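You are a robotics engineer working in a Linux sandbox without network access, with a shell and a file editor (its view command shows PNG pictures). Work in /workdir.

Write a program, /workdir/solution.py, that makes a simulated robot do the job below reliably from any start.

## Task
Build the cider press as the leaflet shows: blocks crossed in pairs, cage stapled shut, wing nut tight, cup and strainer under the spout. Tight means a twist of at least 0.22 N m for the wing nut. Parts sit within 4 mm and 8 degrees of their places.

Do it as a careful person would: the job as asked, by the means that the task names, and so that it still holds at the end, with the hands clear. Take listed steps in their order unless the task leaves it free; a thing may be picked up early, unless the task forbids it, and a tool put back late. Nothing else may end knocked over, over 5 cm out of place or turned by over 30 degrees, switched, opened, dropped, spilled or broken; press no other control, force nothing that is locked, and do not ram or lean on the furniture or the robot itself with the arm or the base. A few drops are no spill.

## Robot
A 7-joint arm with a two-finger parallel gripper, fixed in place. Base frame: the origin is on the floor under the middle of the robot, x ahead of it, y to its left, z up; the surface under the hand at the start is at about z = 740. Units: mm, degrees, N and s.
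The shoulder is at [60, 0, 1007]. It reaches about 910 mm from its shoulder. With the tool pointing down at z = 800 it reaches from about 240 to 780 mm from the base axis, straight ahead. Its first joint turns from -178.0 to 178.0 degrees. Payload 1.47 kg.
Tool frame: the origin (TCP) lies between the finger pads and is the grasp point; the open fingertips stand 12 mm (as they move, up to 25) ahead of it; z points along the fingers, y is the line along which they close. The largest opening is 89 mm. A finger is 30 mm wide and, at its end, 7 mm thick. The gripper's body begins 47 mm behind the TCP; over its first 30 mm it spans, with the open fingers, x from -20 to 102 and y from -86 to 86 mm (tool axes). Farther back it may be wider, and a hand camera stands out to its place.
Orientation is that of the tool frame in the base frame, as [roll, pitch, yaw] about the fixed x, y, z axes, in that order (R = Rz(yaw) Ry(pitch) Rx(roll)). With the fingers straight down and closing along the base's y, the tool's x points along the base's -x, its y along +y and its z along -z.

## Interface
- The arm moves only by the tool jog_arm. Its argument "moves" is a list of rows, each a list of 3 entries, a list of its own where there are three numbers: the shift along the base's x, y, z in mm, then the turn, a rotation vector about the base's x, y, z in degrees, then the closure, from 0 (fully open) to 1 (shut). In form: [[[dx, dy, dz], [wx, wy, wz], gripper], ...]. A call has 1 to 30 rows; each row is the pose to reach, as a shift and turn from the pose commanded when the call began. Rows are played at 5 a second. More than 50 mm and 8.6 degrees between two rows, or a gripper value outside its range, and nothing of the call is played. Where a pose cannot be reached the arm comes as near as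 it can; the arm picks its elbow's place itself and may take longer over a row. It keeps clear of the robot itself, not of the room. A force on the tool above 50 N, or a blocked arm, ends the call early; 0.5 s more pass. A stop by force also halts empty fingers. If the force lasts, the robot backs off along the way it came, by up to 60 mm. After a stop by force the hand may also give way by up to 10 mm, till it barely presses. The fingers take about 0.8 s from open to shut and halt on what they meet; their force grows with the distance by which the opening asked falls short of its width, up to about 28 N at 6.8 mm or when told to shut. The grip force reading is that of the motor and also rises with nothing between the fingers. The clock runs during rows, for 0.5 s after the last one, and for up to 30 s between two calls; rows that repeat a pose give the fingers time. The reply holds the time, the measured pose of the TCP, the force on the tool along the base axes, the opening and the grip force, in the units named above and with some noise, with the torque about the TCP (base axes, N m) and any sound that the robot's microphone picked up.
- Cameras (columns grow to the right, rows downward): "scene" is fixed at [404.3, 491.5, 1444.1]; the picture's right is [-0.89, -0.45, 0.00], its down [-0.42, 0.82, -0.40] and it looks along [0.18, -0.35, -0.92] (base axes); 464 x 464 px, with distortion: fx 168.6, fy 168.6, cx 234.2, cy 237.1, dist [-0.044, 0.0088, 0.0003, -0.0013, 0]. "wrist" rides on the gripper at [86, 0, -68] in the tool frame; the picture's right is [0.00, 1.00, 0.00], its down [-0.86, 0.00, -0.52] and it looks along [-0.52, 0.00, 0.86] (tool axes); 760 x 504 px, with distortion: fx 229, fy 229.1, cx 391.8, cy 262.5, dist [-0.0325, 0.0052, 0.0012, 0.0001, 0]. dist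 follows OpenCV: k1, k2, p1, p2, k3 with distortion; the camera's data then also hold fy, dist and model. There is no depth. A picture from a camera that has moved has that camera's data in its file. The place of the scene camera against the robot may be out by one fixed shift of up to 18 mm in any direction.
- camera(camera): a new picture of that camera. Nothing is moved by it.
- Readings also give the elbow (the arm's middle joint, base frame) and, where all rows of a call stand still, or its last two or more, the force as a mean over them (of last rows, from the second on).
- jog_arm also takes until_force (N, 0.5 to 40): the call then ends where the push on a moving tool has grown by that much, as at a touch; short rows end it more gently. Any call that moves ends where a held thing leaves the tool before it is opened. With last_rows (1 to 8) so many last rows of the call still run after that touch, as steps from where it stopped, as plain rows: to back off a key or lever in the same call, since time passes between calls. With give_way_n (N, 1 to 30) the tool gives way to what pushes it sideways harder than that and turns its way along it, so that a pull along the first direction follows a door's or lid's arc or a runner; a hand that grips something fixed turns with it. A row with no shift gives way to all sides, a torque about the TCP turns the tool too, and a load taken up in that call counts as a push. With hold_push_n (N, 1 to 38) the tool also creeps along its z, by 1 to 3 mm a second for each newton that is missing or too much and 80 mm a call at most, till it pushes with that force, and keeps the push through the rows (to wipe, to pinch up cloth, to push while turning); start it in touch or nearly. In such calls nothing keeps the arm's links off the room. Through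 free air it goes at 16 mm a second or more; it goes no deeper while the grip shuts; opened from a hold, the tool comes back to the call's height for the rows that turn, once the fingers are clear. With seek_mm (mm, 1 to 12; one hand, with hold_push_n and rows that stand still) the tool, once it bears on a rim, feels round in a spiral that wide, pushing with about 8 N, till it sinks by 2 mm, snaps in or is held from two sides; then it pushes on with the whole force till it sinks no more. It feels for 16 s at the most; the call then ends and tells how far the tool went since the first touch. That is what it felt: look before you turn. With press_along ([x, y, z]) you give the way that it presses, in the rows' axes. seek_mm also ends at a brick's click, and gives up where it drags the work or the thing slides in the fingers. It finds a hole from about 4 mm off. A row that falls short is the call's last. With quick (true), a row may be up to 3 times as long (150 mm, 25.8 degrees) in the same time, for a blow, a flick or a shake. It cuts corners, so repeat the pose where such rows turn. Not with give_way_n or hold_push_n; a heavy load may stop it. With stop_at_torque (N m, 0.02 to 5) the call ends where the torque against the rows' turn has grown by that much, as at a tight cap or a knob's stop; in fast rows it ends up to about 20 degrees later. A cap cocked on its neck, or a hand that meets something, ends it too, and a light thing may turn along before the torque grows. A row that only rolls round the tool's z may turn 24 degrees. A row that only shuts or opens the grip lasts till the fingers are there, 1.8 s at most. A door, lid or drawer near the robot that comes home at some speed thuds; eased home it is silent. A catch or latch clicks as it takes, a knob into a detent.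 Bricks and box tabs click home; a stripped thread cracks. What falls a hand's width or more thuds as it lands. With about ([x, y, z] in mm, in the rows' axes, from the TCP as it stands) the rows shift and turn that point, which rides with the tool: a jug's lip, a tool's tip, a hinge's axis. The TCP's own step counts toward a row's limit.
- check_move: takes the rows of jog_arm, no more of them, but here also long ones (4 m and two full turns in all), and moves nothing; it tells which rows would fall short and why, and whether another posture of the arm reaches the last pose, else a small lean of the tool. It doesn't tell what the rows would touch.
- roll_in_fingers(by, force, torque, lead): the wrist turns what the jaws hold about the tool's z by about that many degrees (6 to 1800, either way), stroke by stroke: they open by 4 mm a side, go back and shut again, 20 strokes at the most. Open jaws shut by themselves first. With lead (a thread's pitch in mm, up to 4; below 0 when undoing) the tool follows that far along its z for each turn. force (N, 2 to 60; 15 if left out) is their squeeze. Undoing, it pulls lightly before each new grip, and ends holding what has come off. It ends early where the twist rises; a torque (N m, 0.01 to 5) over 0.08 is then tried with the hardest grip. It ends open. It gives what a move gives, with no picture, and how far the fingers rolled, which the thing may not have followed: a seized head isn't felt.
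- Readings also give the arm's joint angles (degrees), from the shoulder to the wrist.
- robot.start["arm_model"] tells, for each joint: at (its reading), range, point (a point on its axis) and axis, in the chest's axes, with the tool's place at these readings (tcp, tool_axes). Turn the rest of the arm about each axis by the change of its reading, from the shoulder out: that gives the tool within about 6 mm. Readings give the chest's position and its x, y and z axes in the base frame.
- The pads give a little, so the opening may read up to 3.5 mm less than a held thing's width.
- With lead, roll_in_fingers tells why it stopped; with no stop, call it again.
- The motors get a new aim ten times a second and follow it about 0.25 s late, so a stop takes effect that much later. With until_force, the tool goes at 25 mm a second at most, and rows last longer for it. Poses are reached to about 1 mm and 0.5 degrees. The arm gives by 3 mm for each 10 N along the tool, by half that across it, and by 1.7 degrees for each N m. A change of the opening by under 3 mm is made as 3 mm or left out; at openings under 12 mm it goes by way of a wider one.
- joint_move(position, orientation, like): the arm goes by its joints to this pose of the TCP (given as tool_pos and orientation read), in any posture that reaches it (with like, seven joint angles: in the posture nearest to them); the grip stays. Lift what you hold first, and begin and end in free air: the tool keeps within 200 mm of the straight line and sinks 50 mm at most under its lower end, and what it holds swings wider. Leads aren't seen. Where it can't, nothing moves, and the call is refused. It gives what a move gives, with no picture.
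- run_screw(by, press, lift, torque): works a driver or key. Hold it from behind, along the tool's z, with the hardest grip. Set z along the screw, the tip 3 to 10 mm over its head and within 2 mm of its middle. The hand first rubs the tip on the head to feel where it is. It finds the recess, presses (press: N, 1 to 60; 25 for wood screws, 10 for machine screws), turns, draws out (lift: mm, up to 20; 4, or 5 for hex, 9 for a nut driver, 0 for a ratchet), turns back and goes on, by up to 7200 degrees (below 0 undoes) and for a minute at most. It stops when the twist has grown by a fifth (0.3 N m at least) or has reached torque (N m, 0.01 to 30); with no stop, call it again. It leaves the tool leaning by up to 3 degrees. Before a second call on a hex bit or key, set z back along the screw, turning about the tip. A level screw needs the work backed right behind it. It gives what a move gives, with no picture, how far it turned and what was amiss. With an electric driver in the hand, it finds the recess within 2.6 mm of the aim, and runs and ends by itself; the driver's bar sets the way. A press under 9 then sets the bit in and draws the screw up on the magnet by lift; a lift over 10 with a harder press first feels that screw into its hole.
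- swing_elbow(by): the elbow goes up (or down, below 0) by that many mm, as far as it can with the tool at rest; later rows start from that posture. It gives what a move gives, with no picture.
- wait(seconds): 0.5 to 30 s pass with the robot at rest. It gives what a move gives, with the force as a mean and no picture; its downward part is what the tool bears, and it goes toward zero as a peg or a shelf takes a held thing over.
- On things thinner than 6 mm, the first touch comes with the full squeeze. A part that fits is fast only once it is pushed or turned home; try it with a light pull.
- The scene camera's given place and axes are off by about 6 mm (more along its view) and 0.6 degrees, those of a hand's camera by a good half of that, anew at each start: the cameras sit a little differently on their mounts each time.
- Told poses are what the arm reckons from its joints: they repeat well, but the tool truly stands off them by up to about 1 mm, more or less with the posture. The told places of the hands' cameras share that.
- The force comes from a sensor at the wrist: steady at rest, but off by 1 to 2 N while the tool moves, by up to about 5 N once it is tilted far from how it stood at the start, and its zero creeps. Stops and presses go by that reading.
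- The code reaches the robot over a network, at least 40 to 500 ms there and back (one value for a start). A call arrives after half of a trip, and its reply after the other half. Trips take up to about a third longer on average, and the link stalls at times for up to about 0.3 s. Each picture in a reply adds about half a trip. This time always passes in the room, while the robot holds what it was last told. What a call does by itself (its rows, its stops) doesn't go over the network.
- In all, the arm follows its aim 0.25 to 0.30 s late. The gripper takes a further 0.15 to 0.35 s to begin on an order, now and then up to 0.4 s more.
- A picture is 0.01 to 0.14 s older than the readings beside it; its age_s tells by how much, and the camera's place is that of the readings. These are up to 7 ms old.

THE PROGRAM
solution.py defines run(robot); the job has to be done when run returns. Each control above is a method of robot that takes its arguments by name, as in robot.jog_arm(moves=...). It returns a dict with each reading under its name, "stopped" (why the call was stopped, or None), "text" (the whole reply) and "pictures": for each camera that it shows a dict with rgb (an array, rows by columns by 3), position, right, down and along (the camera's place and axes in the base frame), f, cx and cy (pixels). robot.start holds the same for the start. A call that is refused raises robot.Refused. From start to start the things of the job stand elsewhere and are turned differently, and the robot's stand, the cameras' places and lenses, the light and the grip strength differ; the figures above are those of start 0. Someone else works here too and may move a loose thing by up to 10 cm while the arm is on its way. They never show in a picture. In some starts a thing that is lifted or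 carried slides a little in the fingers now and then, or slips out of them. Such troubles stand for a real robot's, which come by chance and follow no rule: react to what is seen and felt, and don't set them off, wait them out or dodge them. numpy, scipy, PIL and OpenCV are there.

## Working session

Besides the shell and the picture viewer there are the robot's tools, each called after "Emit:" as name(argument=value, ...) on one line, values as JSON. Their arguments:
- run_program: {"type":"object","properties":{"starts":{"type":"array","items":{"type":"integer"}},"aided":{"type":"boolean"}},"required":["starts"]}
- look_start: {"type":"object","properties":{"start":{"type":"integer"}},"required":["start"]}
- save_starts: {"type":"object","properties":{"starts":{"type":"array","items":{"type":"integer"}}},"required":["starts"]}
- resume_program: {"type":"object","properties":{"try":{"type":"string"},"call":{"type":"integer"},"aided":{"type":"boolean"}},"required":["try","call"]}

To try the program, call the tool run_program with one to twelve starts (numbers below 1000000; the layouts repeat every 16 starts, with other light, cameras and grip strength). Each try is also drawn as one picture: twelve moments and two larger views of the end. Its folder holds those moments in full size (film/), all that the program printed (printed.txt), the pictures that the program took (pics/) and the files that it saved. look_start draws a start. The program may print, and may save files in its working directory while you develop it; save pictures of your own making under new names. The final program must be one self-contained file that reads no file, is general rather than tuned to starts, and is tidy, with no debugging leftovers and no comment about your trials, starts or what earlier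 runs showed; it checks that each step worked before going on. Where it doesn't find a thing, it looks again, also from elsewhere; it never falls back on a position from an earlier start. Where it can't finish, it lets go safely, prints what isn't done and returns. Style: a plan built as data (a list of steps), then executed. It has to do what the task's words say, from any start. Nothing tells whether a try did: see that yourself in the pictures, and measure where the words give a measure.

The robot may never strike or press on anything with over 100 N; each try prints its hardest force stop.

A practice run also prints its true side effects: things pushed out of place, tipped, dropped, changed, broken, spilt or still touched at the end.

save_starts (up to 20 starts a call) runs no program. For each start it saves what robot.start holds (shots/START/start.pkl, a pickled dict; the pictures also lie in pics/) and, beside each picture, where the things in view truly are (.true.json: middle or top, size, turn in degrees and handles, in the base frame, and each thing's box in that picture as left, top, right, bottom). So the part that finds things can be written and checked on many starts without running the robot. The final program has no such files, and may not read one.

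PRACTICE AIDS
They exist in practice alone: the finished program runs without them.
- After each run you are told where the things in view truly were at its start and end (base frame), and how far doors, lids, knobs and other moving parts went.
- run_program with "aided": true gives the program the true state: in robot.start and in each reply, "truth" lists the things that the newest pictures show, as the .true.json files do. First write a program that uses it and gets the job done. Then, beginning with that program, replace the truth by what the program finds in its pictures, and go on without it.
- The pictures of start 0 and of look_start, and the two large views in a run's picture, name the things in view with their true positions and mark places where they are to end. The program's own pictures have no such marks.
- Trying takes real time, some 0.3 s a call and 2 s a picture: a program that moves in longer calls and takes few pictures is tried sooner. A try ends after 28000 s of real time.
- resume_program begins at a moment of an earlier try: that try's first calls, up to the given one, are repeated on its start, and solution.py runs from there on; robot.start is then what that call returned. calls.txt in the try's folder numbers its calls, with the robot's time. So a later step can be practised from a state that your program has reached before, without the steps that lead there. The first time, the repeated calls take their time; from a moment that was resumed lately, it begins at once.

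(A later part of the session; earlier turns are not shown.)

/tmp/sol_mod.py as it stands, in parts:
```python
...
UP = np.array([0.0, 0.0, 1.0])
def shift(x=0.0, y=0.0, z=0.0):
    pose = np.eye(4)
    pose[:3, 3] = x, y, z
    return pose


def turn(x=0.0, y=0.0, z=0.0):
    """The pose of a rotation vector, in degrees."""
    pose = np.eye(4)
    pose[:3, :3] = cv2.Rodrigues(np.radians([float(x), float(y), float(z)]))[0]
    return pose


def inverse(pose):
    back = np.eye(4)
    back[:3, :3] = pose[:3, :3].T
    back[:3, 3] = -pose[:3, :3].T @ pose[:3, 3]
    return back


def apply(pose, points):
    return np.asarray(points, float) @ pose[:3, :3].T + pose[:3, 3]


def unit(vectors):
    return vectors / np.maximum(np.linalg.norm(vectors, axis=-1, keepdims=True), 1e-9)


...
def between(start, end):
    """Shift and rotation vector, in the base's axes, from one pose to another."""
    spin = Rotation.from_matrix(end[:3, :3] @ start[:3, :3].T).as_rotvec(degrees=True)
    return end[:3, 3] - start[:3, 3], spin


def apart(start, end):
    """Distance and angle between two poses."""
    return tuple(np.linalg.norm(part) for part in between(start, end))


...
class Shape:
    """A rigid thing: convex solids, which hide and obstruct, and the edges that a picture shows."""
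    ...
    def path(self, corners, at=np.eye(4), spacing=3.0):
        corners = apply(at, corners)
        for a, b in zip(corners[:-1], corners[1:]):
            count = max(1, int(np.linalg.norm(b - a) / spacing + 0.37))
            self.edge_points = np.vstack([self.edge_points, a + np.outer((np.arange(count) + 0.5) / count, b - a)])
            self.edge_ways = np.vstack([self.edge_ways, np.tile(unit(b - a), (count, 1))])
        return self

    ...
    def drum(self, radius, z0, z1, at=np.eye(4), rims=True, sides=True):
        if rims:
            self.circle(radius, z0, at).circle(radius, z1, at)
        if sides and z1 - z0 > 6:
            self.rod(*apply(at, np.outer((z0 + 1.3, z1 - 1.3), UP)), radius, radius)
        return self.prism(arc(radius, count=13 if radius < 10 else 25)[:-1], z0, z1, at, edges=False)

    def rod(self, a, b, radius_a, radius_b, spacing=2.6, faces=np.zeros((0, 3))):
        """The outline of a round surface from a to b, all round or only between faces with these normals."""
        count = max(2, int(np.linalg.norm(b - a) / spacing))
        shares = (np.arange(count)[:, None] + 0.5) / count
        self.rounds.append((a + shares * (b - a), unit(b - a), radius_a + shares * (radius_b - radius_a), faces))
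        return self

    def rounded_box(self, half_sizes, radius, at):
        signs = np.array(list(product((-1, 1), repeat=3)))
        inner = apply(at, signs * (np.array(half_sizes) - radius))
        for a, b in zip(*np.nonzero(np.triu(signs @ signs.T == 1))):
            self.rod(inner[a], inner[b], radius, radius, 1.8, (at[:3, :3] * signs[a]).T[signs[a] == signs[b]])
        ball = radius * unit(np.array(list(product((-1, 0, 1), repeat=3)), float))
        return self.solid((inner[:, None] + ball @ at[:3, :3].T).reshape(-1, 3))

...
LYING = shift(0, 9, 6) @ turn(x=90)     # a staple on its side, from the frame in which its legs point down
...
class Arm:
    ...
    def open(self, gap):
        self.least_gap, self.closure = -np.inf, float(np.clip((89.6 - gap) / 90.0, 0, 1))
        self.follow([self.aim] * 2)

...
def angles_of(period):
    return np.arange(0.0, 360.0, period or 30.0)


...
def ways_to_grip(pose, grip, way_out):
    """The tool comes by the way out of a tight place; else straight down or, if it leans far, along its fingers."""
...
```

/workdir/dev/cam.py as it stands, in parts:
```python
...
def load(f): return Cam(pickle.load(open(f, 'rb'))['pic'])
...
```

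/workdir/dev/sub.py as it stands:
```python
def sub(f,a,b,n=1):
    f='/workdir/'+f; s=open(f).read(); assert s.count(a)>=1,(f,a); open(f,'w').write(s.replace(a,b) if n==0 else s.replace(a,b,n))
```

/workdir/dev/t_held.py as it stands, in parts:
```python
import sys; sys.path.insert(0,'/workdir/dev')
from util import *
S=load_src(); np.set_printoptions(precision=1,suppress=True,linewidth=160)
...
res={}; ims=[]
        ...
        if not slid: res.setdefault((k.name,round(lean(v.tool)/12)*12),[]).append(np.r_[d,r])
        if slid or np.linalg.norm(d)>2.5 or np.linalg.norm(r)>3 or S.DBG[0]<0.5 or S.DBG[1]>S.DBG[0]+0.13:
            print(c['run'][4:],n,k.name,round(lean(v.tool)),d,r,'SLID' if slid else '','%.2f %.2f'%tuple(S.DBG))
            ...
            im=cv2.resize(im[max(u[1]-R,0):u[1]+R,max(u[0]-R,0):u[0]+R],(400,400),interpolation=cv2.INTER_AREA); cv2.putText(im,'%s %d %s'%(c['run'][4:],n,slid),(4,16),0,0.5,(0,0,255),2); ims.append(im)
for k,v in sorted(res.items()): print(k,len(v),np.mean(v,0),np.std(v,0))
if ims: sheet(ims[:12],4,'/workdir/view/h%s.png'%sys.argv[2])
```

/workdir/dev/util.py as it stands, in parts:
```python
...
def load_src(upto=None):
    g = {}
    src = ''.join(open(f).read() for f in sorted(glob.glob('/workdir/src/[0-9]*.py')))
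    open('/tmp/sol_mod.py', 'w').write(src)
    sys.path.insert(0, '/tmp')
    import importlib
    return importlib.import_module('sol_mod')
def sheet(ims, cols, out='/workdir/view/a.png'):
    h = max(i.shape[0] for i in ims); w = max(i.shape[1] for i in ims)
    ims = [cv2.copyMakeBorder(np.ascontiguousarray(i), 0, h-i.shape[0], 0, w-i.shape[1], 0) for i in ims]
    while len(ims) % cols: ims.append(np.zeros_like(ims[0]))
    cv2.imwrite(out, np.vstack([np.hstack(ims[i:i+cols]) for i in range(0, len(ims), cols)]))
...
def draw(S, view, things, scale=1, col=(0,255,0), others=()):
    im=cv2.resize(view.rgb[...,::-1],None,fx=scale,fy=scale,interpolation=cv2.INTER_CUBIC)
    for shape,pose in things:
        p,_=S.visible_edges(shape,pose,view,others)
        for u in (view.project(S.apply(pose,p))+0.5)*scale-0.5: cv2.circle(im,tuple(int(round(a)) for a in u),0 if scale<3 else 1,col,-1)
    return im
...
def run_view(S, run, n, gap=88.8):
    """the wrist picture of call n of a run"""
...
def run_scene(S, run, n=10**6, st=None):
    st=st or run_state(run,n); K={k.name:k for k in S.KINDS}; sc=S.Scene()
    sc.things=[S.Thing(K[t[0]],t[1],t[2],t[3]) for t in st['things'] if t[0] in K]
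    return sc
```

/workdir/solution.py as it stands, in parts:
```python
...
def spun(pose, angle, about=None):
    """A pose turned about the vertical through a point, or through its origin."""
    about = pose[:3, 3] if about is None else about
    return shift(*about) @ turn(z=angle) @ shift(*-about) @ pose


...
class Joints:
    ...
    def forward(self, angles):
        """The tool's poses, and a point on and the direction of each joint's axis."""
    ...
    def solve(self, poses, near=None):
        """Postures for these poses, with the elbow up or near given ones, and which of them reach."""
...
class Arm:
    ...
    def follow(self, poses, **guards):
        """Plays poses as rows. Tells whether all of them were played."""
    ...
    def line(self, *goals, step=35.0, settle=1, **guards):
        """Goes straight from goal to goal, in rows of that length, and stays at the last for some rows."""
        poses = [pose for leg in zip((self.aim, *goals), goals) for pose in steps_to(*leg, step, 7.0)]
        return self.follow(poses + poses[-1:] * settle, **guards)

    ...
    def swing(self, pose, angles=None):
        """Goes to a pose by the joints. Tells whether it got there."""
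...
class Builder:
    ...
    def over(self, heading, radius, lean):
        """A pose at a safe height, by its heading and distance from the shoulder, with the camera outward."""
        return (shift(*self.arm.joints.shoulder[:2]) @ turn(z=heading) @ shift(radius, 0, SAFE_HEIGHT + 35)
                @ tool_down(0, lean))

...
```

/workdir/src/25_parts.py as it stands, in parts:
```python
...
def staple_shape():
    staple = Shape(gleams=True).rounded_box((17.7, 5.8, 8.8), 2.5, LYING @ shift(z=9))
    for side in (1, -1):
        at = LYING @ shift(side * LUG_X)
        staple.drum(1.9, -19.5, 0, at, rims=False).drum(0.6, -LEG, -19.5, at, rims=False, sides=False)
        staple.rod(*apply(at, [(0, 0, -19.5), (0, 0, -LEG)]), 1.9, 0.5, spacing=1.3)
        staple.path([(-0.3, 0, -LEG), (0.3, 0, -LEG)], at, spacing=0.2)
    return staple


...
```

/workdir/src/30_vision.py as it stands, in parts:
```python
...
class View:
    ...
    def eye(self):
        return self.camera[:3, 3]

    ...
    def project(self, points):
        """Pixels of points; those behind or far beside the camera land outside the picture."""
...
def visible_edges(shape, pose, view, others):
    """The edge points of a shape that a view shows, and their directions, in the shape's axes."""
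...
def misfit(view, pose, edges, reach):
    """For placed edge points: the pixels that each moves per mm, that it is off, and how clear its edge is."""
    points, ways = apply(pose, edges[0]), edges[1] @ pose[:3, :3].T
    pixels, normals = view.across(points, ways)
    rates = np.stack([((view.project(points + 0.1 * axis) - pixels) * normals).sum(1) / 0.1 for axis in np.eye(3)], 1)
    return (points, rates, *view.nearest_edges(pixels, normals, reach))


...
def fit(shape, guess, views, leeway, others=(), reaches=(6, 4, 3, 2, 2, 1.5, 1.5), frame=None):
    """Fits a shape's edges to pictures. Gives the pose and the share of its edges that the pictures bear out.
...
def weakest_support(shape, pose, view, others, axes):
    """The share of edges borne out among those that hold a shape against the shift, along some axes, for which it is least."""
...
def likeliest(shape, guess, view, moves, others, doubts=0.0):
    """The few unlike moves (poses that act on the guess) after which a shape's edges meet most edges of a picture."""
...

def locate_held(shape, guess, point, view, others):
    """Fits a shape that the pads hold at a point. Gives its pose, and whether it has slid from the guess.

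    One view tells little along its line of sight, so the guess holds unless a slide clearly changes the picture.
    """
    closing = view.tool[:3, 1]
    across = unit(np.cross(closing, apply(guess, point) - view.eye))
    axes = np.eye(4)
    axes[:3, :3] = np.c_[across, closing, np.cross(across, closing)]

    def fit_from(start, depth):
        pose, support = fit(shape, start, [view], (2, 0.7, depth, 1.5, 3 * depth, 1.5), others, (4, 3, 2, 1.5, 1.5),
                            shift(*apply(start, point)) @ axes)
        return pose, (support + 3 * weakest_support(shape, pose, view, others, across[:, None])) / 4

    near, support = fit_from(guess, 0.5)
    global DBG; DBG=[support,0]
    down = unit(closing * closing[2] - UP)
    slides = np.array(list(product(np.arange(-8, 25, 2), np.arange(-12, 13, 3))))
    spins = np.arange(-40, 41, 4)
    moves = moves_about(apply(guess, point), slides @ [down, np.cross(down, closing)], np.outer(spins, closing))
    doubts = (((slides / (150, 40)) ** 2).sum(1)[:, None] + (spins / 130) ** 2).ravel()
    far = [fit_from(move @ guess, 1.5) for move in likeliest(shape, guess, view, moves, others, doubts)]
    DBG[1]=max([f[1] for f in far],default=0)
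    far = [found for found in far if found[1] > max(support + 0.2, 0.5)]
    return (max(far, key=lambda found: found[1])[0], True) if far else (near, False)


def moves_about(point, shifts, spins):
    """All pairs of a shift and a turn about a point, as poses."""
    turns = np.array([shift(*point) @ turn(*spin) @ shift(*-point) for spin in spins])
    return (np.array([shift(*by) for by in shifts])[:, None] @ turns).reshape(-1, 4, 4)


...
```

```bash
cd /workdir && cat > /tmp/e.py <<'EOF'
import sys; sys.path.insert(0,'/workdir/dev')
from sub import sub
s=open('/workdir/src/30_vision.py').read()
a=s.index('def locate_held'); b=s.index('def moves_about')
new='''def locate_held(shape, guess, point, view, others):
    """Fits a shape that the pads hold at a point. Gives its pose, and whether it has slid from the guess.

    One view tells little along its line of sight, so the guess holds unless a slide clearly changes the picture.
    """
    closing = view.tool[:3, 1]
    across = unit(np.cross(closing, apply(guess, point) - view.eye))
    axes = np.eye(4)
    axes[:3, :3] = np.c_[across, closing, np.cross(across, closing)]

    def fit_from(start, depth):
        pose, support = fit(shape, start, [view], (2, 0.7, depth, 1.5, 3 * depth, 1.5), others, (4, 3, 2, 1.5, 1.5),
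                            shift(*apply(start, point)) @ axes)
        return pose, (support + 3 * weakest_support(shape, pose, view, others, across[:, None])) / 4

    def shows_slide(pose):
        return np.abs((apply(pose, shape.corners) - apply(near, shape.corners)) @ across).max() > 2.5

    near, support = fit_from(guess, 0.5)
    global DBG; DBG=[support,0]
    if support > 0.6 or len(visible_edges(shape, guess, view, others)[0]) < 25:
        return near, False
    down = unit(closing * closing[2] - UP)
    slides, spins = np.array(list(product(np.arange(-6, 21, 2), (-3, 0, 3)))), np.arange(-40, 41, 4)
    moves = moves_about(apply(guess, point), slides @ [down, np.cross(down, closing)], np.outer(spins, closing))
    doubts = (((slides / (100, 20)) ** 2).sum(1)[:, None] + (spins / 100) ** 2).ravel()
    far = [fit_from(move @ guess, 1.0) for move in likeliest(shape, guess, view, moves, others, doubts)]
    DBG[1]=max([f[1] for f in far],default=0)
    far = [(pose, merit) for pose, merit in far if merit > max(support + 0.2, 0.55) and shows_slide(pose)]
    return (max(far, key=lambda found: found[1])[0], True) if far else (near, False)


'''
open('/workdir/src/30_vision.py','w').write(s[:a]+new+s[b:])
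sub('/workdir/dev/t_held.py',"if slid or np.linalg.norm(d)>2.5 or np.linalg.norm(r)>3 or S.DBG[0]<0.5 or S.DBG[1]>S.DBG[0]+0.13:","if slid or S.DBG[0]<0.3:")
sub('/workdir/dev/t_held.py',"for k,v in sorted(res.items()): print(k,len(v),np.mean(v,0),np.std(v,0))","print(sum(len(v) for v in res.values()),'near')")
EOF
python3 /tmp/e.py; export OMP_NUM_THREADS=1; (python3 dev/t_held.py staple 0 > /tmp/a0 2>&1 & sleep 1; python3 dev/t_held.py staple 1 > /tmp/a1 2>&1; wait); cat /tmp/a0 /tmp/a1
```

```text
start1 272 staple 0 [-3.2 -0.3  3.6] [-0.1  6.6 -0.4] SLID 0.59 0.84
start1 310 staple 24 [ 0.4 -0.2  1.1] [ 0.4 15.  -0. ] SLID 0.59 0.94
start1 376 staple 24 [-2.7 -0.2  2.8] [ 0.3 -7.4 -0.1] SLID 0.60 0.92
start1 378 staple 25 [0.7 0.1 0.3] [-0.  12.5  0. ] SLID 0.49 0.73
start2 326 staple -20 [-5.2 -0.2  7. ] [-0.1 -4.3  0. ] SLID 0.44 0.82
start2 328 staple -28 [-0.7  0.3 -0.7] [ 0.2 -0.1 -0. ]  0.38 0.53
start2 428 staple -44 [-0.  -0.1 -0.2] [ 0.4  0.5 -0.4]  0.58 0.83
start2 430 staple -41 [-0.4  0.3 -0.3] [-0.1  0.6  0.1]  0.51 0.82
start3 305 staple 35 [ 0.1 -0.3  0.1] [ 0.3  0.9 -0.3]  0.39 0.68
start3 374 staple 40 [ 0.3 -0.3  0.4] [ 0.1 -0.3 -0.2]  0.59 0.75
start3 381 staple -45 [ 0.2 -0.5  0.3] [-0.1  0.1 -0. ]  0.56 0.89
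start4 344 staple -42 [-0.4  0.3 -0.4] [-0.5  0.1  0.5]  0.48 0.53
start4 346 staple -43 [-0.4  0.  -0.5] [-0.5  0.1  0.4]  0.46 0.64
start5 347 staple -36 [0. 0. 0.] [0. 0. 0.]  0.00 0.00
start5 349 staple -41 [0. 0. 0.] [0. 0. 0.]  0.00 0.00
start5 353 staple -40 [0. 0. 0.] [0. 0. 0.]  0.00 0.00
start8 490 staple 0 [0.1 0.1 0.1] [-0.3 -1.3  0.1]  0.54 0.91
start9 345 staple 38 [-2.7 -0.1  2. ] [-0.3 14.3  0.1] SLID 0.49 0.91
start11 344 staple -51 [-0.4  0.1 -0.5] [ 0.5  0.5 -0.3]  0.58 0.73
start11 392 staple -38 [-0.4 -0.5 -0.5] [ 0.   0.4 -0.1]  0.50 0.89
start15 300 staple 38 [ 2.4 -0.1 -2. ] [  0.3 -11.8  -0.2] SLID 0.57 0.94
('staple', -48) 11 [-0.3 -0.  -0.3 -0.   0.3  0. ] [0.4 0.3 0.5 0.3 0.3 0.3]
('staple', -36) 8 [-0.1  0.1 -0.1 -0.   0.2  0. ] [0.3 0.2 0.3 0.2 0.3 0.1]
('staple', -24) 1 [-0.7  0.3 -0.7  0.2 -0.1 -0. ] [0. 0. 0. 0. 0. 0.]
('staple', -12) 5 [ 0.1 -0.1  0.2  0.2 -0.6 -0. ] [0.4 0.1 0.3 0.1 0.7 0.2]
('staple', 0) 15 [-0.1  0.1 -0.  -0.1 -0.3 -0. ] [0.8 0.2 0.7 0.3 0.8 0.2]
('staple', 12) 1 [-1.4 -0.1 -1.2  1.1  0.6 -0.5] [0. 0. 0. 0. 0. 0.]
('staple', 24) 7 [ 0.   0.1 -0.   0.1  0.6  0. ] [0.7 0.2 0.6 0.5 0.5 0.2]
('staple', 36) 39 [-0.2 -0.1 -0.1  0.   0.4 -0.1] [0.5 0.1 0.6 0.3 0.5 0.3]
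('staple', 48) 8 [ 0.2 -0.2  0.2 -0.1  0.5  0.1] [0.4 0.1 0.5 0.3 0.4 0.2]
start0 327 staple -43 [0.2 0.2 0.3] [ 0.  -0.4  0.1]  0.54 0.88
start1 292 staple 35 [ 2.  -0.1  2.4] [-0.7 -0.4  0.7]  1.00 0.00
start1 294 staple 34 [2.3 0.  4.4] [-0.4  9.9  0.4] SLID 0.16 0.87
start2 310 staple -42 [-0.3 -0.3 -0.3] [ 0.3 -0.2 -0.3]  0.59 0.79
start2 406 staple -41 [ 0.5 -0.4  0.6] [ 0.  -0.1 -0.2]  0.57 0.84
start2 408 staple -42 [-0.2 -0.5 -0.2] [-0.1 -0.1  0. ]  0.45 0.83
start3 325 staple 2 [ 0.9 -0.   0.8] [-0.1 -0.7 -0. ]  0.58 0.88
start6 401 staple 24 [2.1 0.3 1.8] [-1.   0.4  0.2]  0.84 0.00
start6 403 staple 22 [4.1 0.  1. ] [-0.5 16.6  0.1] SLID 0.26 0.87
start6 456 staple 47 [ 1.2 -0.   1.4] [ 0.1  0.3 -0. ]  0.46 0.90
start9 378 staple 0 [-1.  -0.2 -0.8] [ 0.1 -0.3 -0.2]  0.59 0.81
start9 428 staple -12 [0.2 0.2 0.2] [-0.6 -1.2 -0. ]  0.57 0.93
start11 366 staple -20 [-0.3  0.1 -0.2] [-0.1  0.1  0.2]  0.51 0.89
start11 368 staple -24 [-0.3  0.2 -0.3] [-0.1  0.1  0.3]  0.52 0.84
('staple', -48) 5 [-0.2  0.1 -0.2  0.1 -0.2  0. ] [0.5 0.2 0.5 0.1 0.2 0.2]
('staple', -36) 4 [ 0.2 -0.1  0.2  0.2  0.1 -0.2] [0.3 0.4 0.3 0.2 0.1 0.1]
('staple', -24) 2 [-0.3  0.1 -0.2 -0.1  0.1  0.2] [0. 0. 0. 0. 0. 0.]
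('staple', -12) 7 [ 0.   0.   0.  -0.1  0.1  0. ] [0.3 0.1 0.3 0.5 1.  0.2]
('staple', 0) 23 [-0.1  0.  -0.  -0.  -0.1 -0.1] [0.6 0.2 0.6 0.2 0.7 0.2]
('staple', 12) 5 [ 0.2 -0.   0.2 -0.1  0.5  0. ] [0.7 0.1 0.5 0.2 0.7 0.2]
('staple', 24) 4 [ 0.5  0.1  0.3 -0.5  0.4  0.2] [1.  0.2 0.9 0.5 0.4 0.1]
('staple', 36) 29 [ 0.1 -0.1  0.2  0.   0.4 -0. ] [0.7 0.1 0.7 0.3 0.3 0.3]
('staple', 48) 7 [ 0.3 -0.1  0.4 -0.1  0.1  0.1] [0.5 0.1 0.5 0.3 0.1 0.2]Traceback (most recent call last):
  File "/tmp/e.py", line 39, in <module>
    sub('/workdir/dev/t_held.py',"if slid or np.linalg.norm(d)>2.5 or np.linalg.norm(r)>3 or S.DBG[0]<0.5 or S.DBG[1]>S.DBG[0]+0.13:","if slid or S.DBG[0]<0.3:")
    ~~~^^^^^^^^^^^^^^^^^^^^^^^^^^^^^^^^^^^^^^^^^^^^^^^^^^^^^^^^^^^^^^^^^^^^^^^^^^^^^^^^^^^^^^^^^^^^^^^^^^^^^^^^^^^^^^^^^^^^^^^^^^^^^^^^^^^^^^^^^^^^^^^^^^^^^^^^^^
  File "/workdir/dev/sub.py", line 2, in sub
    f='/workdir/'+f; s=open(f).read(); assert s.count(a)>=1,(f,a); open(f,'w').write(s.replace(a,b) if n==0 else s.replace(a,b,n))
                       ~~~~^^^
FileNotFoundError: [Errno 2] No such file or directory: '/workdir//workdir/dev/t_held.py'
```

View /workdir/view/h0.png

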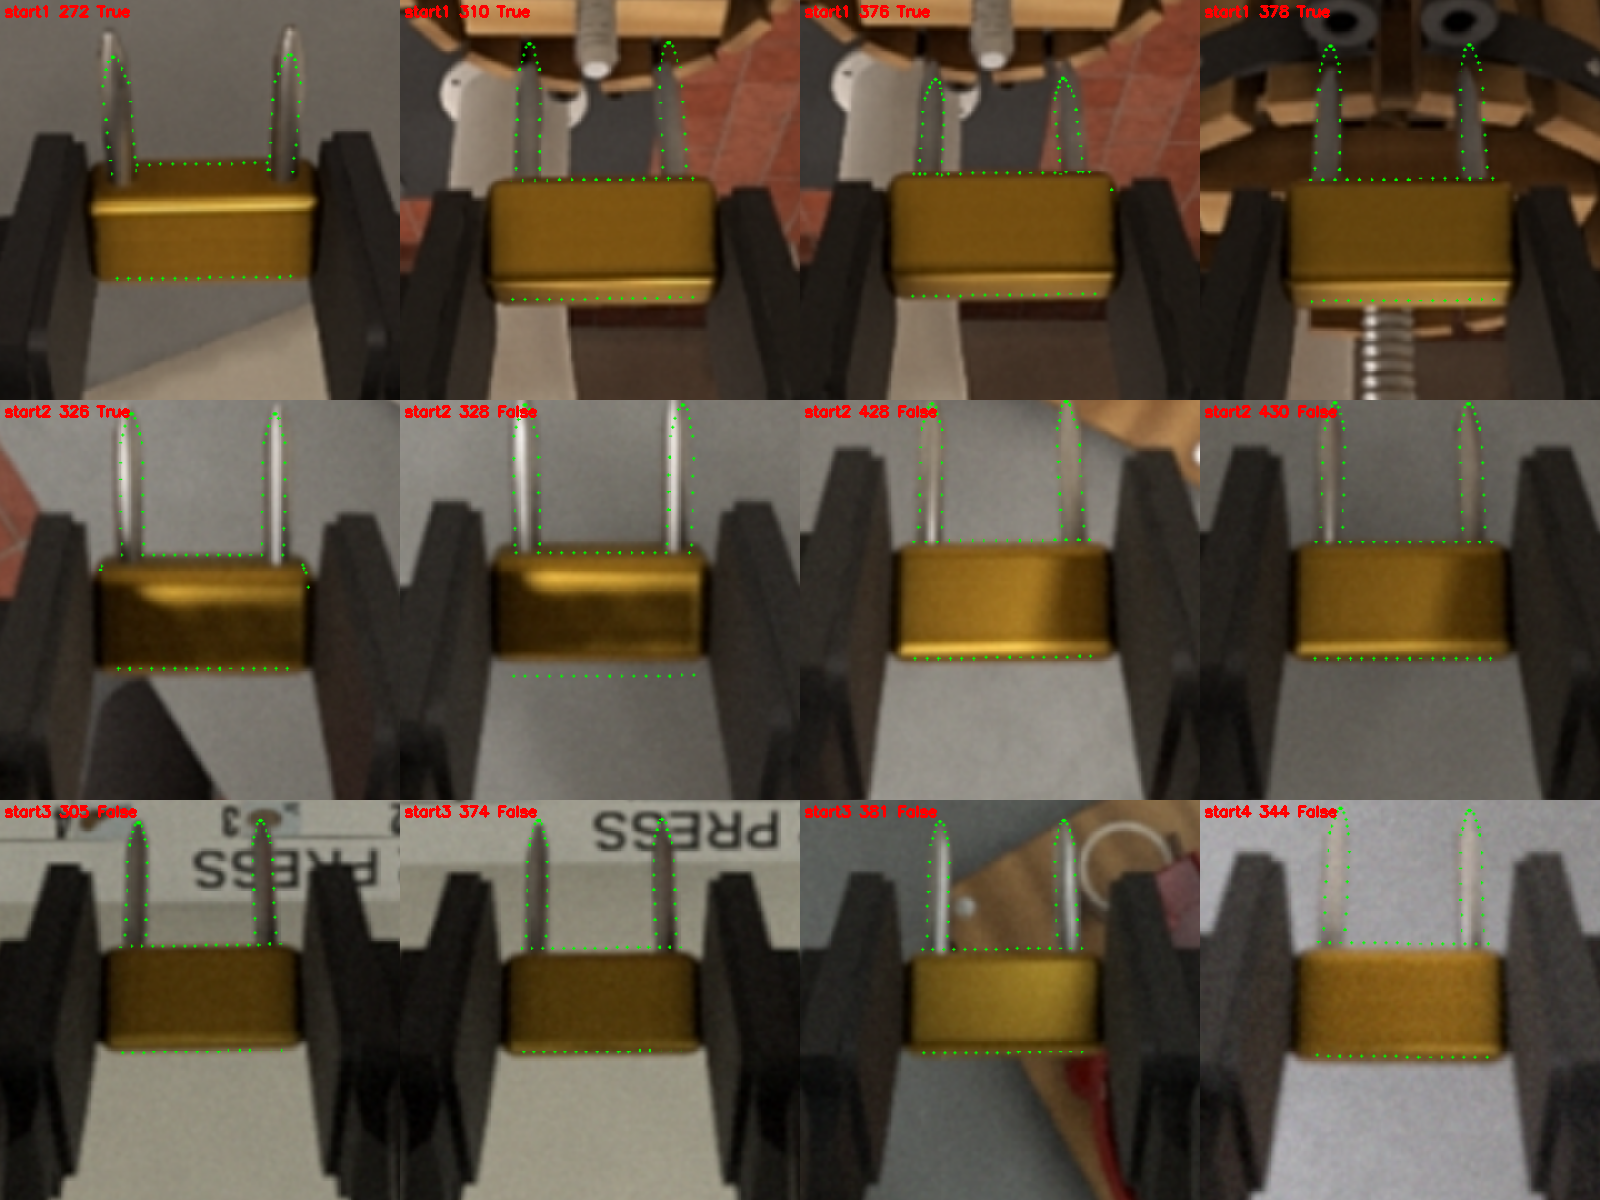

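```bash
cd /workdir && cat > dev/held_cache.py <<'EOF'
import sys; sys.path.insert(0,'/workdir/dev')
from util import *
S=load_src(); K={k.name:k for k in S.KINDS}
def lean(p): return -np.degrees(np.arcsin(p[2,0]))
out=[]
for c in [c for c in pickle.load(open('/workdir/dev/cases014.pkl','rb')) if c['held'] and c['gap']]:
    k=K[c['kind']]; v0=run_view(S,c['run'],c['look'],57)
    if k is S.STAPLE and c['pos'][2]>750: th=S.shift(*(c['pos']+c['d']))@S.turn(z=c['yaw'])@S.inverse(S.turn(x=90))
    else: th=S.shift(*(c['pos']+c['d']))@S.turn(z=c['yaw'])
    best=None
    for a in S.angles_of(k.period):
      for g in k.grips:
        if abs(g.width-c['gap'])>3: continue
        for way in S.ways_to_grip(th@S.turn(z=a),g,()):
            d,r=S.apart(way[0],v0.tool)
            if not k.period: r=abs(lean(way[0])-lean(v0.tool)); d=abs(way[0][2,3]-v0.tool[2,3])
            elif c['pos'][2]>750 and k is S.STAPLE: d=np.linalg.norm((way[0]-v0.tool)[:2,3])
            if best is None or d+r<best[0]: best=(d+r,g)
    if best is None or best[0]>12: continue
    for n in c['held'][:3]: out.append(dict(run=c['run'],n=n,kind=k.name,gap=c['gap'],pose=best[1].pose,point=best[1].point))
pickle.dump(out,open('/workdir/dev/held014.pkl','wb')); print(len(out))
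EOF
python3 dev/held_cache.py
cat > dev/t_a.py <<'EOF'
import sys; sys.path.insert(0,'/workdir/dev')
from util import *
S=load_src(); np.set_printoptions(precision=2,suppress=True,linewidth=160)
cases=[c for c in pickle.load(open('/workdir/dev/held014.pkl','rb')) if c['kind']=='staple' and c['gap']>30][::2]
views=[]
for c in cases:
    v=run_view(S,c['run'],c['n'],c['gap']).dulled; v.rgb=np.zeros((504,760,1),np.uint8); views.append(v)
def model(hy,hz,r,cz=9,leg=25):
    st=S.Shape().rounded_box((17.7,hy,hz),r,S.LYING@S.shift(z=cz))
    for side in (1,-1):
        at=S.LYING@S.shift(side*12)
        st.drum(1.9,-leg+5.5,0,at,rims=False).drum(0.6,-leg,-leg+5.5,at,rims=False,sides=False)
        st.rod(*S.apply(at,[(0,0,-leg+5.5),(0,0,-leg)]),1.9,0.5,spacing=1.3); st.path([(-0.3,0,-leg),(0.3,0,-leg)],at,spacing=0.2)
    return st
for p in [(5.8,8.8,2.5),(6,9,2.5),(6,9,2),(6.2,9.2,2.5),(6.2,9.2,2),(6.4,9.4,2.5),(6,9.4,2),(6.4,9.0,2),(6.2,9.2,1.5),(6.2,9.2,2,9,24.3),(6.2,9.2,2,9,25.7)]:
    sh=model(*p); sups=[]; res=[]
    for c,v in zip(cases,views):
        guess=v.tool@S.inverse(c['pose']); closing=v.tool[:3,1]; across=S.unit(np.cross(closing,S.apply(guess,c['point'])-v.eye))
        axes=np.eye(4); axes[:3,:3]=np.c_[across,closing,np.cross(across,closing)]
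        pose,sup=S.fit(sh,guess,[v],(2,0.7,0.5,1.5,1.5,1.5),[],(4,3,2,1.5,1.5),S.shift(*S.apply(guess,c['point']))@axes)
        sups.append(S.weakest_support(sh,pose,v,[],across[:,None]))
        pts,rates,m,cl=S.misfit(v,pose,S.visible_edges(sh,pose,v,[]),2.5)
        mid=S.apply(pose@S.LYING,(0,0,9)); a=(pts-mid)@across; k=rates@across; ok=(np.abs(k)>0.8*np.abs(k).max())&(cl>0.5)
        loc=S.apply(S.inverse(pose@S.LYING),pts)[:,2]
        g=[ok&(loc>-1)&(a>0),ok&(loc>-1)&(a<0),ok&(loc<-20)]
        res.append([np.median((m/k*np.sign(a))[x]) if x.any() else np.nan for x in g])
    res=np.array(res); print(p,'sup %.2f  q10 %.2f'%(np.mean(sups),np.quantile(sups,0.1)),'outward',np.nanmedian(res,0),'sum sd %.2f'%np.nanstd(res[:,0]+res[:,1]))
EOF
python3 dev/t_a.py
```

```text
479
(5.8, 8.8, 2.5) sup 0.73  q10 0.49 outward [-0.22 -0.07 -0.03] sum sd 0.47
(6, 9, 2.5) sup 0.65  q10 0.46 outward [-0.37 -0.05 -0.01] sum sd 0.58
(6, 9, 2) sup 0.60  q10 0.42 outward [-0.39 -0.05 -0.05] sum sd 0.60
(6.2, 9.2, 2.5) sup 0.59  q10 0.43 outward [-0.34 -0.03 -0.05] sum sd 0.60
(6.2, 9.2, 2) sup 0.57  q10 0.41 outward [-0.29 -0.03 -0.  ] sum sd 0.68
(6.4, 9.4, 2.5) sup 0.56  q10 0.44 outward [-0.13 -0.02 -0.02] sum sd 0.75
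(6, 9.4, 2) sup 0.56  q10 0.42 outward [-0.05 -0.02 -0.01] sum sd 0.72
(6.4, 9.0, 2) sup 0.59  q10 0.41 outward [-0.39 -0.04 -0.01] sum sd 0.64
(6.2, 9.2, 1.5) sup 0.56  q10 0.43 outward [-0.16 -0.02  0.03] sum sd 0.75
(6.2, 9.2, 2, 9, 24.3) sup 0.58  q10 0.41 outward [-0.5  -0.02  0.07] sum sd 0.68
(6.2, 9.2, 2, 9, 25.7) sup 0.57  q10 0.45 outward [-0.19 -0.04 -0.1 ] sum sd 0.64
```

```bash
cd /workdir && sed -i 's/^for p in \[.*\]:/for p in [(5.8,8.8,3),(5.6,8.6,2.5),(5.8,8.5,2.5),(5.5,8.8,2.5),(5.6,8.6,3),(5.4,8.4,2.5),(5.8,8.3,2.5),(6,8.5,3),(5.6,8.5,2.5,9,25.5),(5.6,8.5,2.5,9,24.5),(5.2,8.2,2)]:/' dev/t_a.py && python3 dev/t_a.py
```

```text
(5.8, 8.8, 3) sup 0.78  q10 0.54 outward [-0.23 -0.07 -0.03] sum sd 0.41
(5.6, 8.6, 2.5) sup 0.85  q10 0.65 outward [-0.09 -0.05 -0.  ] sum sd 0.35
(5.8, 8.5, 2.5) sup 0.85  q10 0.68 outward [-0.09 -0.05  0.01] sum sd 0.37
(5.5, 8.8, 2.5) sup 0.79  q10 0.58 outward [-0.22 -0.08 -0.04] sum sd 0.41
(5.6, 8.6, 3) sup 0.86  q10 0.63 outward [-0.08 -0.01 -0.01] sum sd 0.40
(5.4, 8.4, 2.5) sup 0.87  q10 0.66 outward [0.   0.03 0.04] sum sd 0.39
(5.8, 8.3, 2.5) sup 0.88  q10 0.67 outward [-0.02  0.01  0.05] sum sd 0.35
(6, 8.5, 3) sup 0.86  q10 0.70 outward [-0.08 -0.04  0.01] sum sd 0.39
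(5.6, 8.5, 2.5, 9, 25.5) sup 0.87  q10 0.71 outward [-0.05 -0.04 -0.19] sum sd 0.36
(5.6, 8.5, 2.5, 9, 24.5) sup 0.84  q10 0.57 outward [-0.07 -0.01  0.3 ] sum sd 0.40
(5.2, 8.2, 2) sup 0.86  q10 0.64 outward [0.08 0.08 0.04] sum sd 0.39
```

```bash
cd /workdir && sed -i 's/rounded_box((17.7, 5.8, 8.8), 2.5/rounded_box((17.5, 5.6, 8.4), 2.5/' src/25_parts.py && cat > dev/t_held.py <<'EOF'
import sys; sys.path.insert(0,'/workdir/dev')
from util import *
S=load_src(); np.set_printoptions(precision=1,suppress=True,linewidth=160)
K={k.name:k for k in S.KINDS}
def lean(p): return -np.degrees(np.arcsin(p[2,0]))
cases=[c for c in pickle.load(open('/workdir/dev/held014.pkl','rb')) if (sys.argv[1]=='all')!=(c['kind']=='staple')]
ims=[]
for c in cases[int(sys.argv[2])::2]:
    k=K[c['kind']]; n=c['n']
    v=run_view(S,c['run'],n,c['gap']); guess=v.tool@S.inverse(c['pose']); sc=run_scene(S,c['run'],n)
    p,slid=S.locate_held(k.shape,guess,c['point'],v,[t.body for t in sc.things if t.built])
    d=v.tool[:3,:3].T@(S.apply(p,c['point'])-S.apply(guess,c['point'])); r=v.tool[:3,:3].T@S.between(guess,p)[1]
    if slid or 0<S.DBG[0]<0.4:
        print(c['run'][4:],n,k.name,round(lean(v.tool)),d,r,'SLID' if slid else '','%.2f %.2f'%tuple(S.DBG))
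        im=draw(S,v,[(k.shape,p)],3); u=(v.project(S.apply(p,c['point']))*3).astype(int); R=180 if k is S.STAPLE else 360
        im=cv2.resize(im[max(u[1]-R,0):u[1]+R,max(u[0]-R,0):u[0]+R],(400,400),interpolation=cv2.INTER_AREA); cv2.putText(im,'%s %d %s'%(c['run'][4:],n,slid),(4,16),0,0.5,(0,0,255),2); ims.append(im)
if ims: sheet(ims[:12],4,'/workdir/view/h%s%s.png'%(sys.argv[1],sys.argv[2]))
EOF
export OMP_NUM_THREADS=1; for w in staple all; do (python3 dev/t_held.py $w 0 > /tmp/a0 2>&1 & sleep 1; python3 dev/t_held.py $w 1 > /tmp/a1 2>&1; wait); cat /tmp/a0 /tmp/a1; done
```

```text
start2 328 staple -28 [-0.4  0.3 -0.4] [ 0.2 -0.2  0.1]  0.37 0.80
start6 480 staple 24 [-1.2 -0.3  4.7] [ 0.1 15.6 -0.2] SLID 0.54 0.76
start1 294 staple 34 [1.9 0.  3.6] [-0.6 -0.8  0.4] SLID 0.16 0.92
start1 312 staple 49 [ 0.2 -0.3 -0.6] [  0.1 -11.2   0.3] SLID 0.58 0.95
start2 326 staple -20 [-4.1 -0.1  3.1] [  0.2 -20.8  -0.2] SLID 0.37 0.85
start6 403 staple 22 [ 3.9 -0.3  0.5] [ 0.2 -2.  -0.1] SLID 0.40 0.67
start6 456 staple 47 [ 1.8 -0.1  2. ] [-0.   6.   0.1] SLID 0.35 0.93
start11 312 staple 18 [ 2.  -0.  -3.6] [-0.1  9.7  0. ] SLID 0.51 0.84
start3 241 cage half 0 [-0.6 -1.   9.1] [ 0.1  0.2 -0.2] SLID 0.27 0.65
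start5 101 block 12 [-0.1 -0.1  1.6] [ 0.1  8.  -0.1] SLID 0.55 0.82
start5 275 cage half 24 [ 2.3 -0.6  3.6] [-0.7  0.5  1.5] SLID 0.27 0.72
start9 212 block -48 [-0.9  0.2  4.7] [0.2 5.1 0.2] SLID 0.14 0.95
start3 239 cage half 0 [-0.6 -1.1  9.1] [-0.   0.2 -0.1] SLID 0.30 0.67
start3 245 cage half 1 [-0.8 -0.9 12.1] [-0.2  0.2 -0.3] SLID 0.36 0.67
start5 103 block 20 [0.  0.  1.5] [ 0.2  8.1 -0. ] SLID 0.33 0.83
start5 277 cage half 24 [ 2.3 -0.5  3.7] [-0.7  0.5  1.5] SLID 0.28 0.72
start6 83 half-moon board 17 [1.3 0.1 1.8] [-0.4  9.   0.6] SLID 0.46 0.75
start9 214 block -49 [-0.7 -0.   4.9] [ 0.2 -0.6 -0.2] SLID 0.14 1.00
```

```bash
cd /workdir && python3 - <<'EOF'
import sys; sys.path.insert(0,'dev')
from sub import sub
sub('src/30_vision.py',"    global DBG; DBG=[support,0]\n    if support > 0.6 or","    if support > 0.5 or")
sub('src/30_vision.py',"    DBG[1]=max([f[1] for f in far],default=0)\n","")
EOF
cat > dev/exp_hop.py <<'EOF'

def run(robot):
    b = Builder(robot); arm = b.arm
    np.set_printoptions(precision=1, suppress=True, linewidth=200)
    def go(h, r, yaw=0, lean=0):
        p = spun(b.over(h, r, lean), yaw); t0 = arm.reading['t']; p0 = arm.pose; q0 = np.array(arm.reading['joint angles'])
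        ok = arm.swing(p); q = np.array(arm.reading['joint angles'])
        print(ok, 'dist %.0f ang %.0f' % apart(p0, arm.pose), 'maxq %.0f' % np.abs(q - q0).max(), 't %.2f' % (arm.reading['t'] - t0))
    go(0, 450)
    for h in (3, 9, 21, 41, -1, -45, 45): go(h, 450)
    go(45, 450, 20); go(45, 450, 60); go(45, 450, -30); go(45, 450, 140); go(45, 450, 0)
    t0 = arm.reading['t']; arm.follow([arm.aim]); print('one row', arm.reading['t'] - t0)
    # jog along joint paths
    for (h, r, yaw, lean) in ((-30, 520, 120, -30), (40, 400, -100, 20), (0, 420, 100, 0), (50, 560, -90, -45), (-35, 540, 0, 35), (10, 380, 150, 0)):
        p = spun(b.over(h, r, lean), yaw); q1, ok = arm.joints.solve([p]); q0 = np.array(arm.reading['joint angles'])
        if not ok[0]: print('unreachable'); continue
        path = arm.joints.forward(q0 + np.linspace(0, 1, 9)[1:, None] * (q1[0] - q0))[0]
        t0 = arm.reading['t']; there = arm.line(*path[:-1], p, step=40, settle=0)
        print(there, 'jog t %.1f' % (arm.reading['t'] - t0), 'off', np.array(arm.reading['joint angles']) - q1[0], 'z', path[:, 2, 3].min() - p[2, 3], apart(arm.pose, p))
        t0 = arm.reading['t']; print(arm.swing(p, q1[0]), 'fix t %.1f' % (arm.reading['t'] - t0))
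EOF
cat src/[0-9]*.py dev/exp_hop.py > solution.py; grep -n '"joint angles"\|joint angles' src/*.py dev/*.py | head -3
```

```text
dev/exp_hop.py:6:        p = spun(b.over(h, r, lean), yaw); t0 = arm.reading['t']; p0 = arm.pose; q0 = np.array(arm.reading['joint angles'])
dev/exp_hop.py:7:        ok = arm.swing(p); q = np.array(arm.reading['joint angles'])
dev/exp_hop.py:15:        p = spun(b.over(h, r, lean), yaw); q1, ok = arm.joints.solve([p]); q0 = np.array(arm.reading['joint angles'])
```

Emit:
run_program(starts=[0])

```text
start 0: the program ran to its end; ended at 69 s after 25 calls; force stops 0; side effects: none; picture: runs/015_start0/film.png
truly, at the start (base frame, mm): drain disc middle [372.0, 309.0, 752.0], turned -131.0 degrees; half-moon board middle [335.0, 476.0, 753.0], turned -71.0 degrees; half-moon board middle [620.0, 414.0, 753.0], turned -69.0 degrees; press block middle [312.0, 597.0, 750.0], turned -106.0 degrees; press block middle [610.0, 553.0, 750.0], turned 90.0 degrees; press block middle [532.0, 255.0, 750.0], turned 117.0 degrees; press block middle [480.0, 608.0, 750.0], turned -95.0 degrees; press block middle [556.0, 605.0, 750.0], turned -100.0 degrees; press block middle [421.0, 597.0, 750.0], turned -108.0 degrees; cage half middle [671.0, 176.0, 787.0], turned -32.0 degrees; cage half middle [502.0, -143.0, 787.0], turned -77.0 degrees; cage staple middle [622.0, 20.0, 746.0], turned -90.0 degrees; cage staple middle [422.0, -407.0, 746.0], turned 127.0 degrees; red pressure plate middle [371.0, -278.0, 749.0], turned 67.0 degrees; thrust washer middle [304.0, -382.0, 750.0], turned -106.0 degrees; juice cup middle [342.0, -155.0, 767.0], turned -73.0 degrees
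truly, at the end (base frame, mm): drain disc middle [372.0, 309.0, 752.0], turned -131.0 degrees; half-moon board middle [335.0, 476.0, 753.0], turned -71.0 degrees; half-moon board middle [620.0, 414.0, 753.0], turned -69.0 degrees; press block middle [312.0, 597.0, 750.0], turned -106.0 degrees; press block middle [610.0, 553.0, 750.0], turned 90.0 degrees; press block middle [532.0, 255.0, 750.0], turned 117.0 degrees; press block middle [480.0, 608.0, 750.0], turned -95.0 degrees; press block middle [556.0, 605.0, 750.0], turned -100.0 degrees; press block middle [421.0, 597.0, 750.0], turned -108.0 degrees; cage half middle [671.0, 176.0, 787.0], turned -32.0 degrees; cage half middle [502.0, -143.0, 787.0], turned -77.0 degrees; cage staple middle [622.0, 20.0, 746.0], turned -90.0 degrees; cage staple middle [422.0, -407.0, 746.0], turned 127.0 degrees; red pressure plate middle [371.0, -278.0, 749.0], turned 67.0 degrees; thrust washer middle [304.0, -382.0, 750.0], turned -106.0 degrees; juice cup middle [342.0, -155.0, 767.0], turned -73.0 degrees
True dist 200 ang 180 maxq 130 t 3.40
True dist 24 ang 3 maxq 2 t 0.90
True dist 48 ang 6 maxq 3 t 1.00
True dist 93 ang 12 maxq 18 t 1.30
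True dist 155 ang 20 maxq 21 t 2.10
True dist 321 ang 42 maxq 35 t 2.50
True dist 336 ang 44 maxq 49 t 2.50
True dist 634 ang 90 maxq 83 t 3.40
True dist 0 ang 20 maxq 20 t 1.30
True dist 0 ang 40 maxq 40 t 1.70
True dist 1 ang 90 maxq 90 t 2.60
True dist 0 ang 170 maxq 170 t 4.20
True dist 0 ang 140 maxq 140 t 3.60
one row 0.8999999999999986
True jog t 5.5 off [ 16.6   1.7 -26.   -0.7   9.9   3.5  -5.7] z -0.00018940428230962425 (np.float64(0.8673457071436009), np.float64(0.14142134726243147))
True fix t 1.6
True jog t 5.5 off [-27.9  -1.5  23.4  -0.8   6.6   3.2  -5.8] z -4.6080688434813055e-05 (np.float64(0.9409862132168628), np.float64(0.14142134726243588))
True fix t 1.5
True jog t 5.5 off [ 29.   -1.2 -25.3  -0.3  -5.5   0.4   4.7] z -3.2729929930101207 (np.float64(0.6801064034211447), np.float64(0.29988352056498524))
True fix t 1.5
True jog t 5.7 off [-16.4   1.7  22.9  -1.1  -8.1   4.9   3.8] z -5.442677146048254 (np.float64(0.9938638364104426), np.float64(0.3110692545700637))
True fix t 1.4
unreachable
True jog t 8.2 off [ 27.6  -1.6 -22.3  -0.4  -7.8   0.8   7.4] z -5.676264754583826e-05 (np.float64(0.7416921010558272), np.float64(0.14142134726242103))
True fix t 1.4
```

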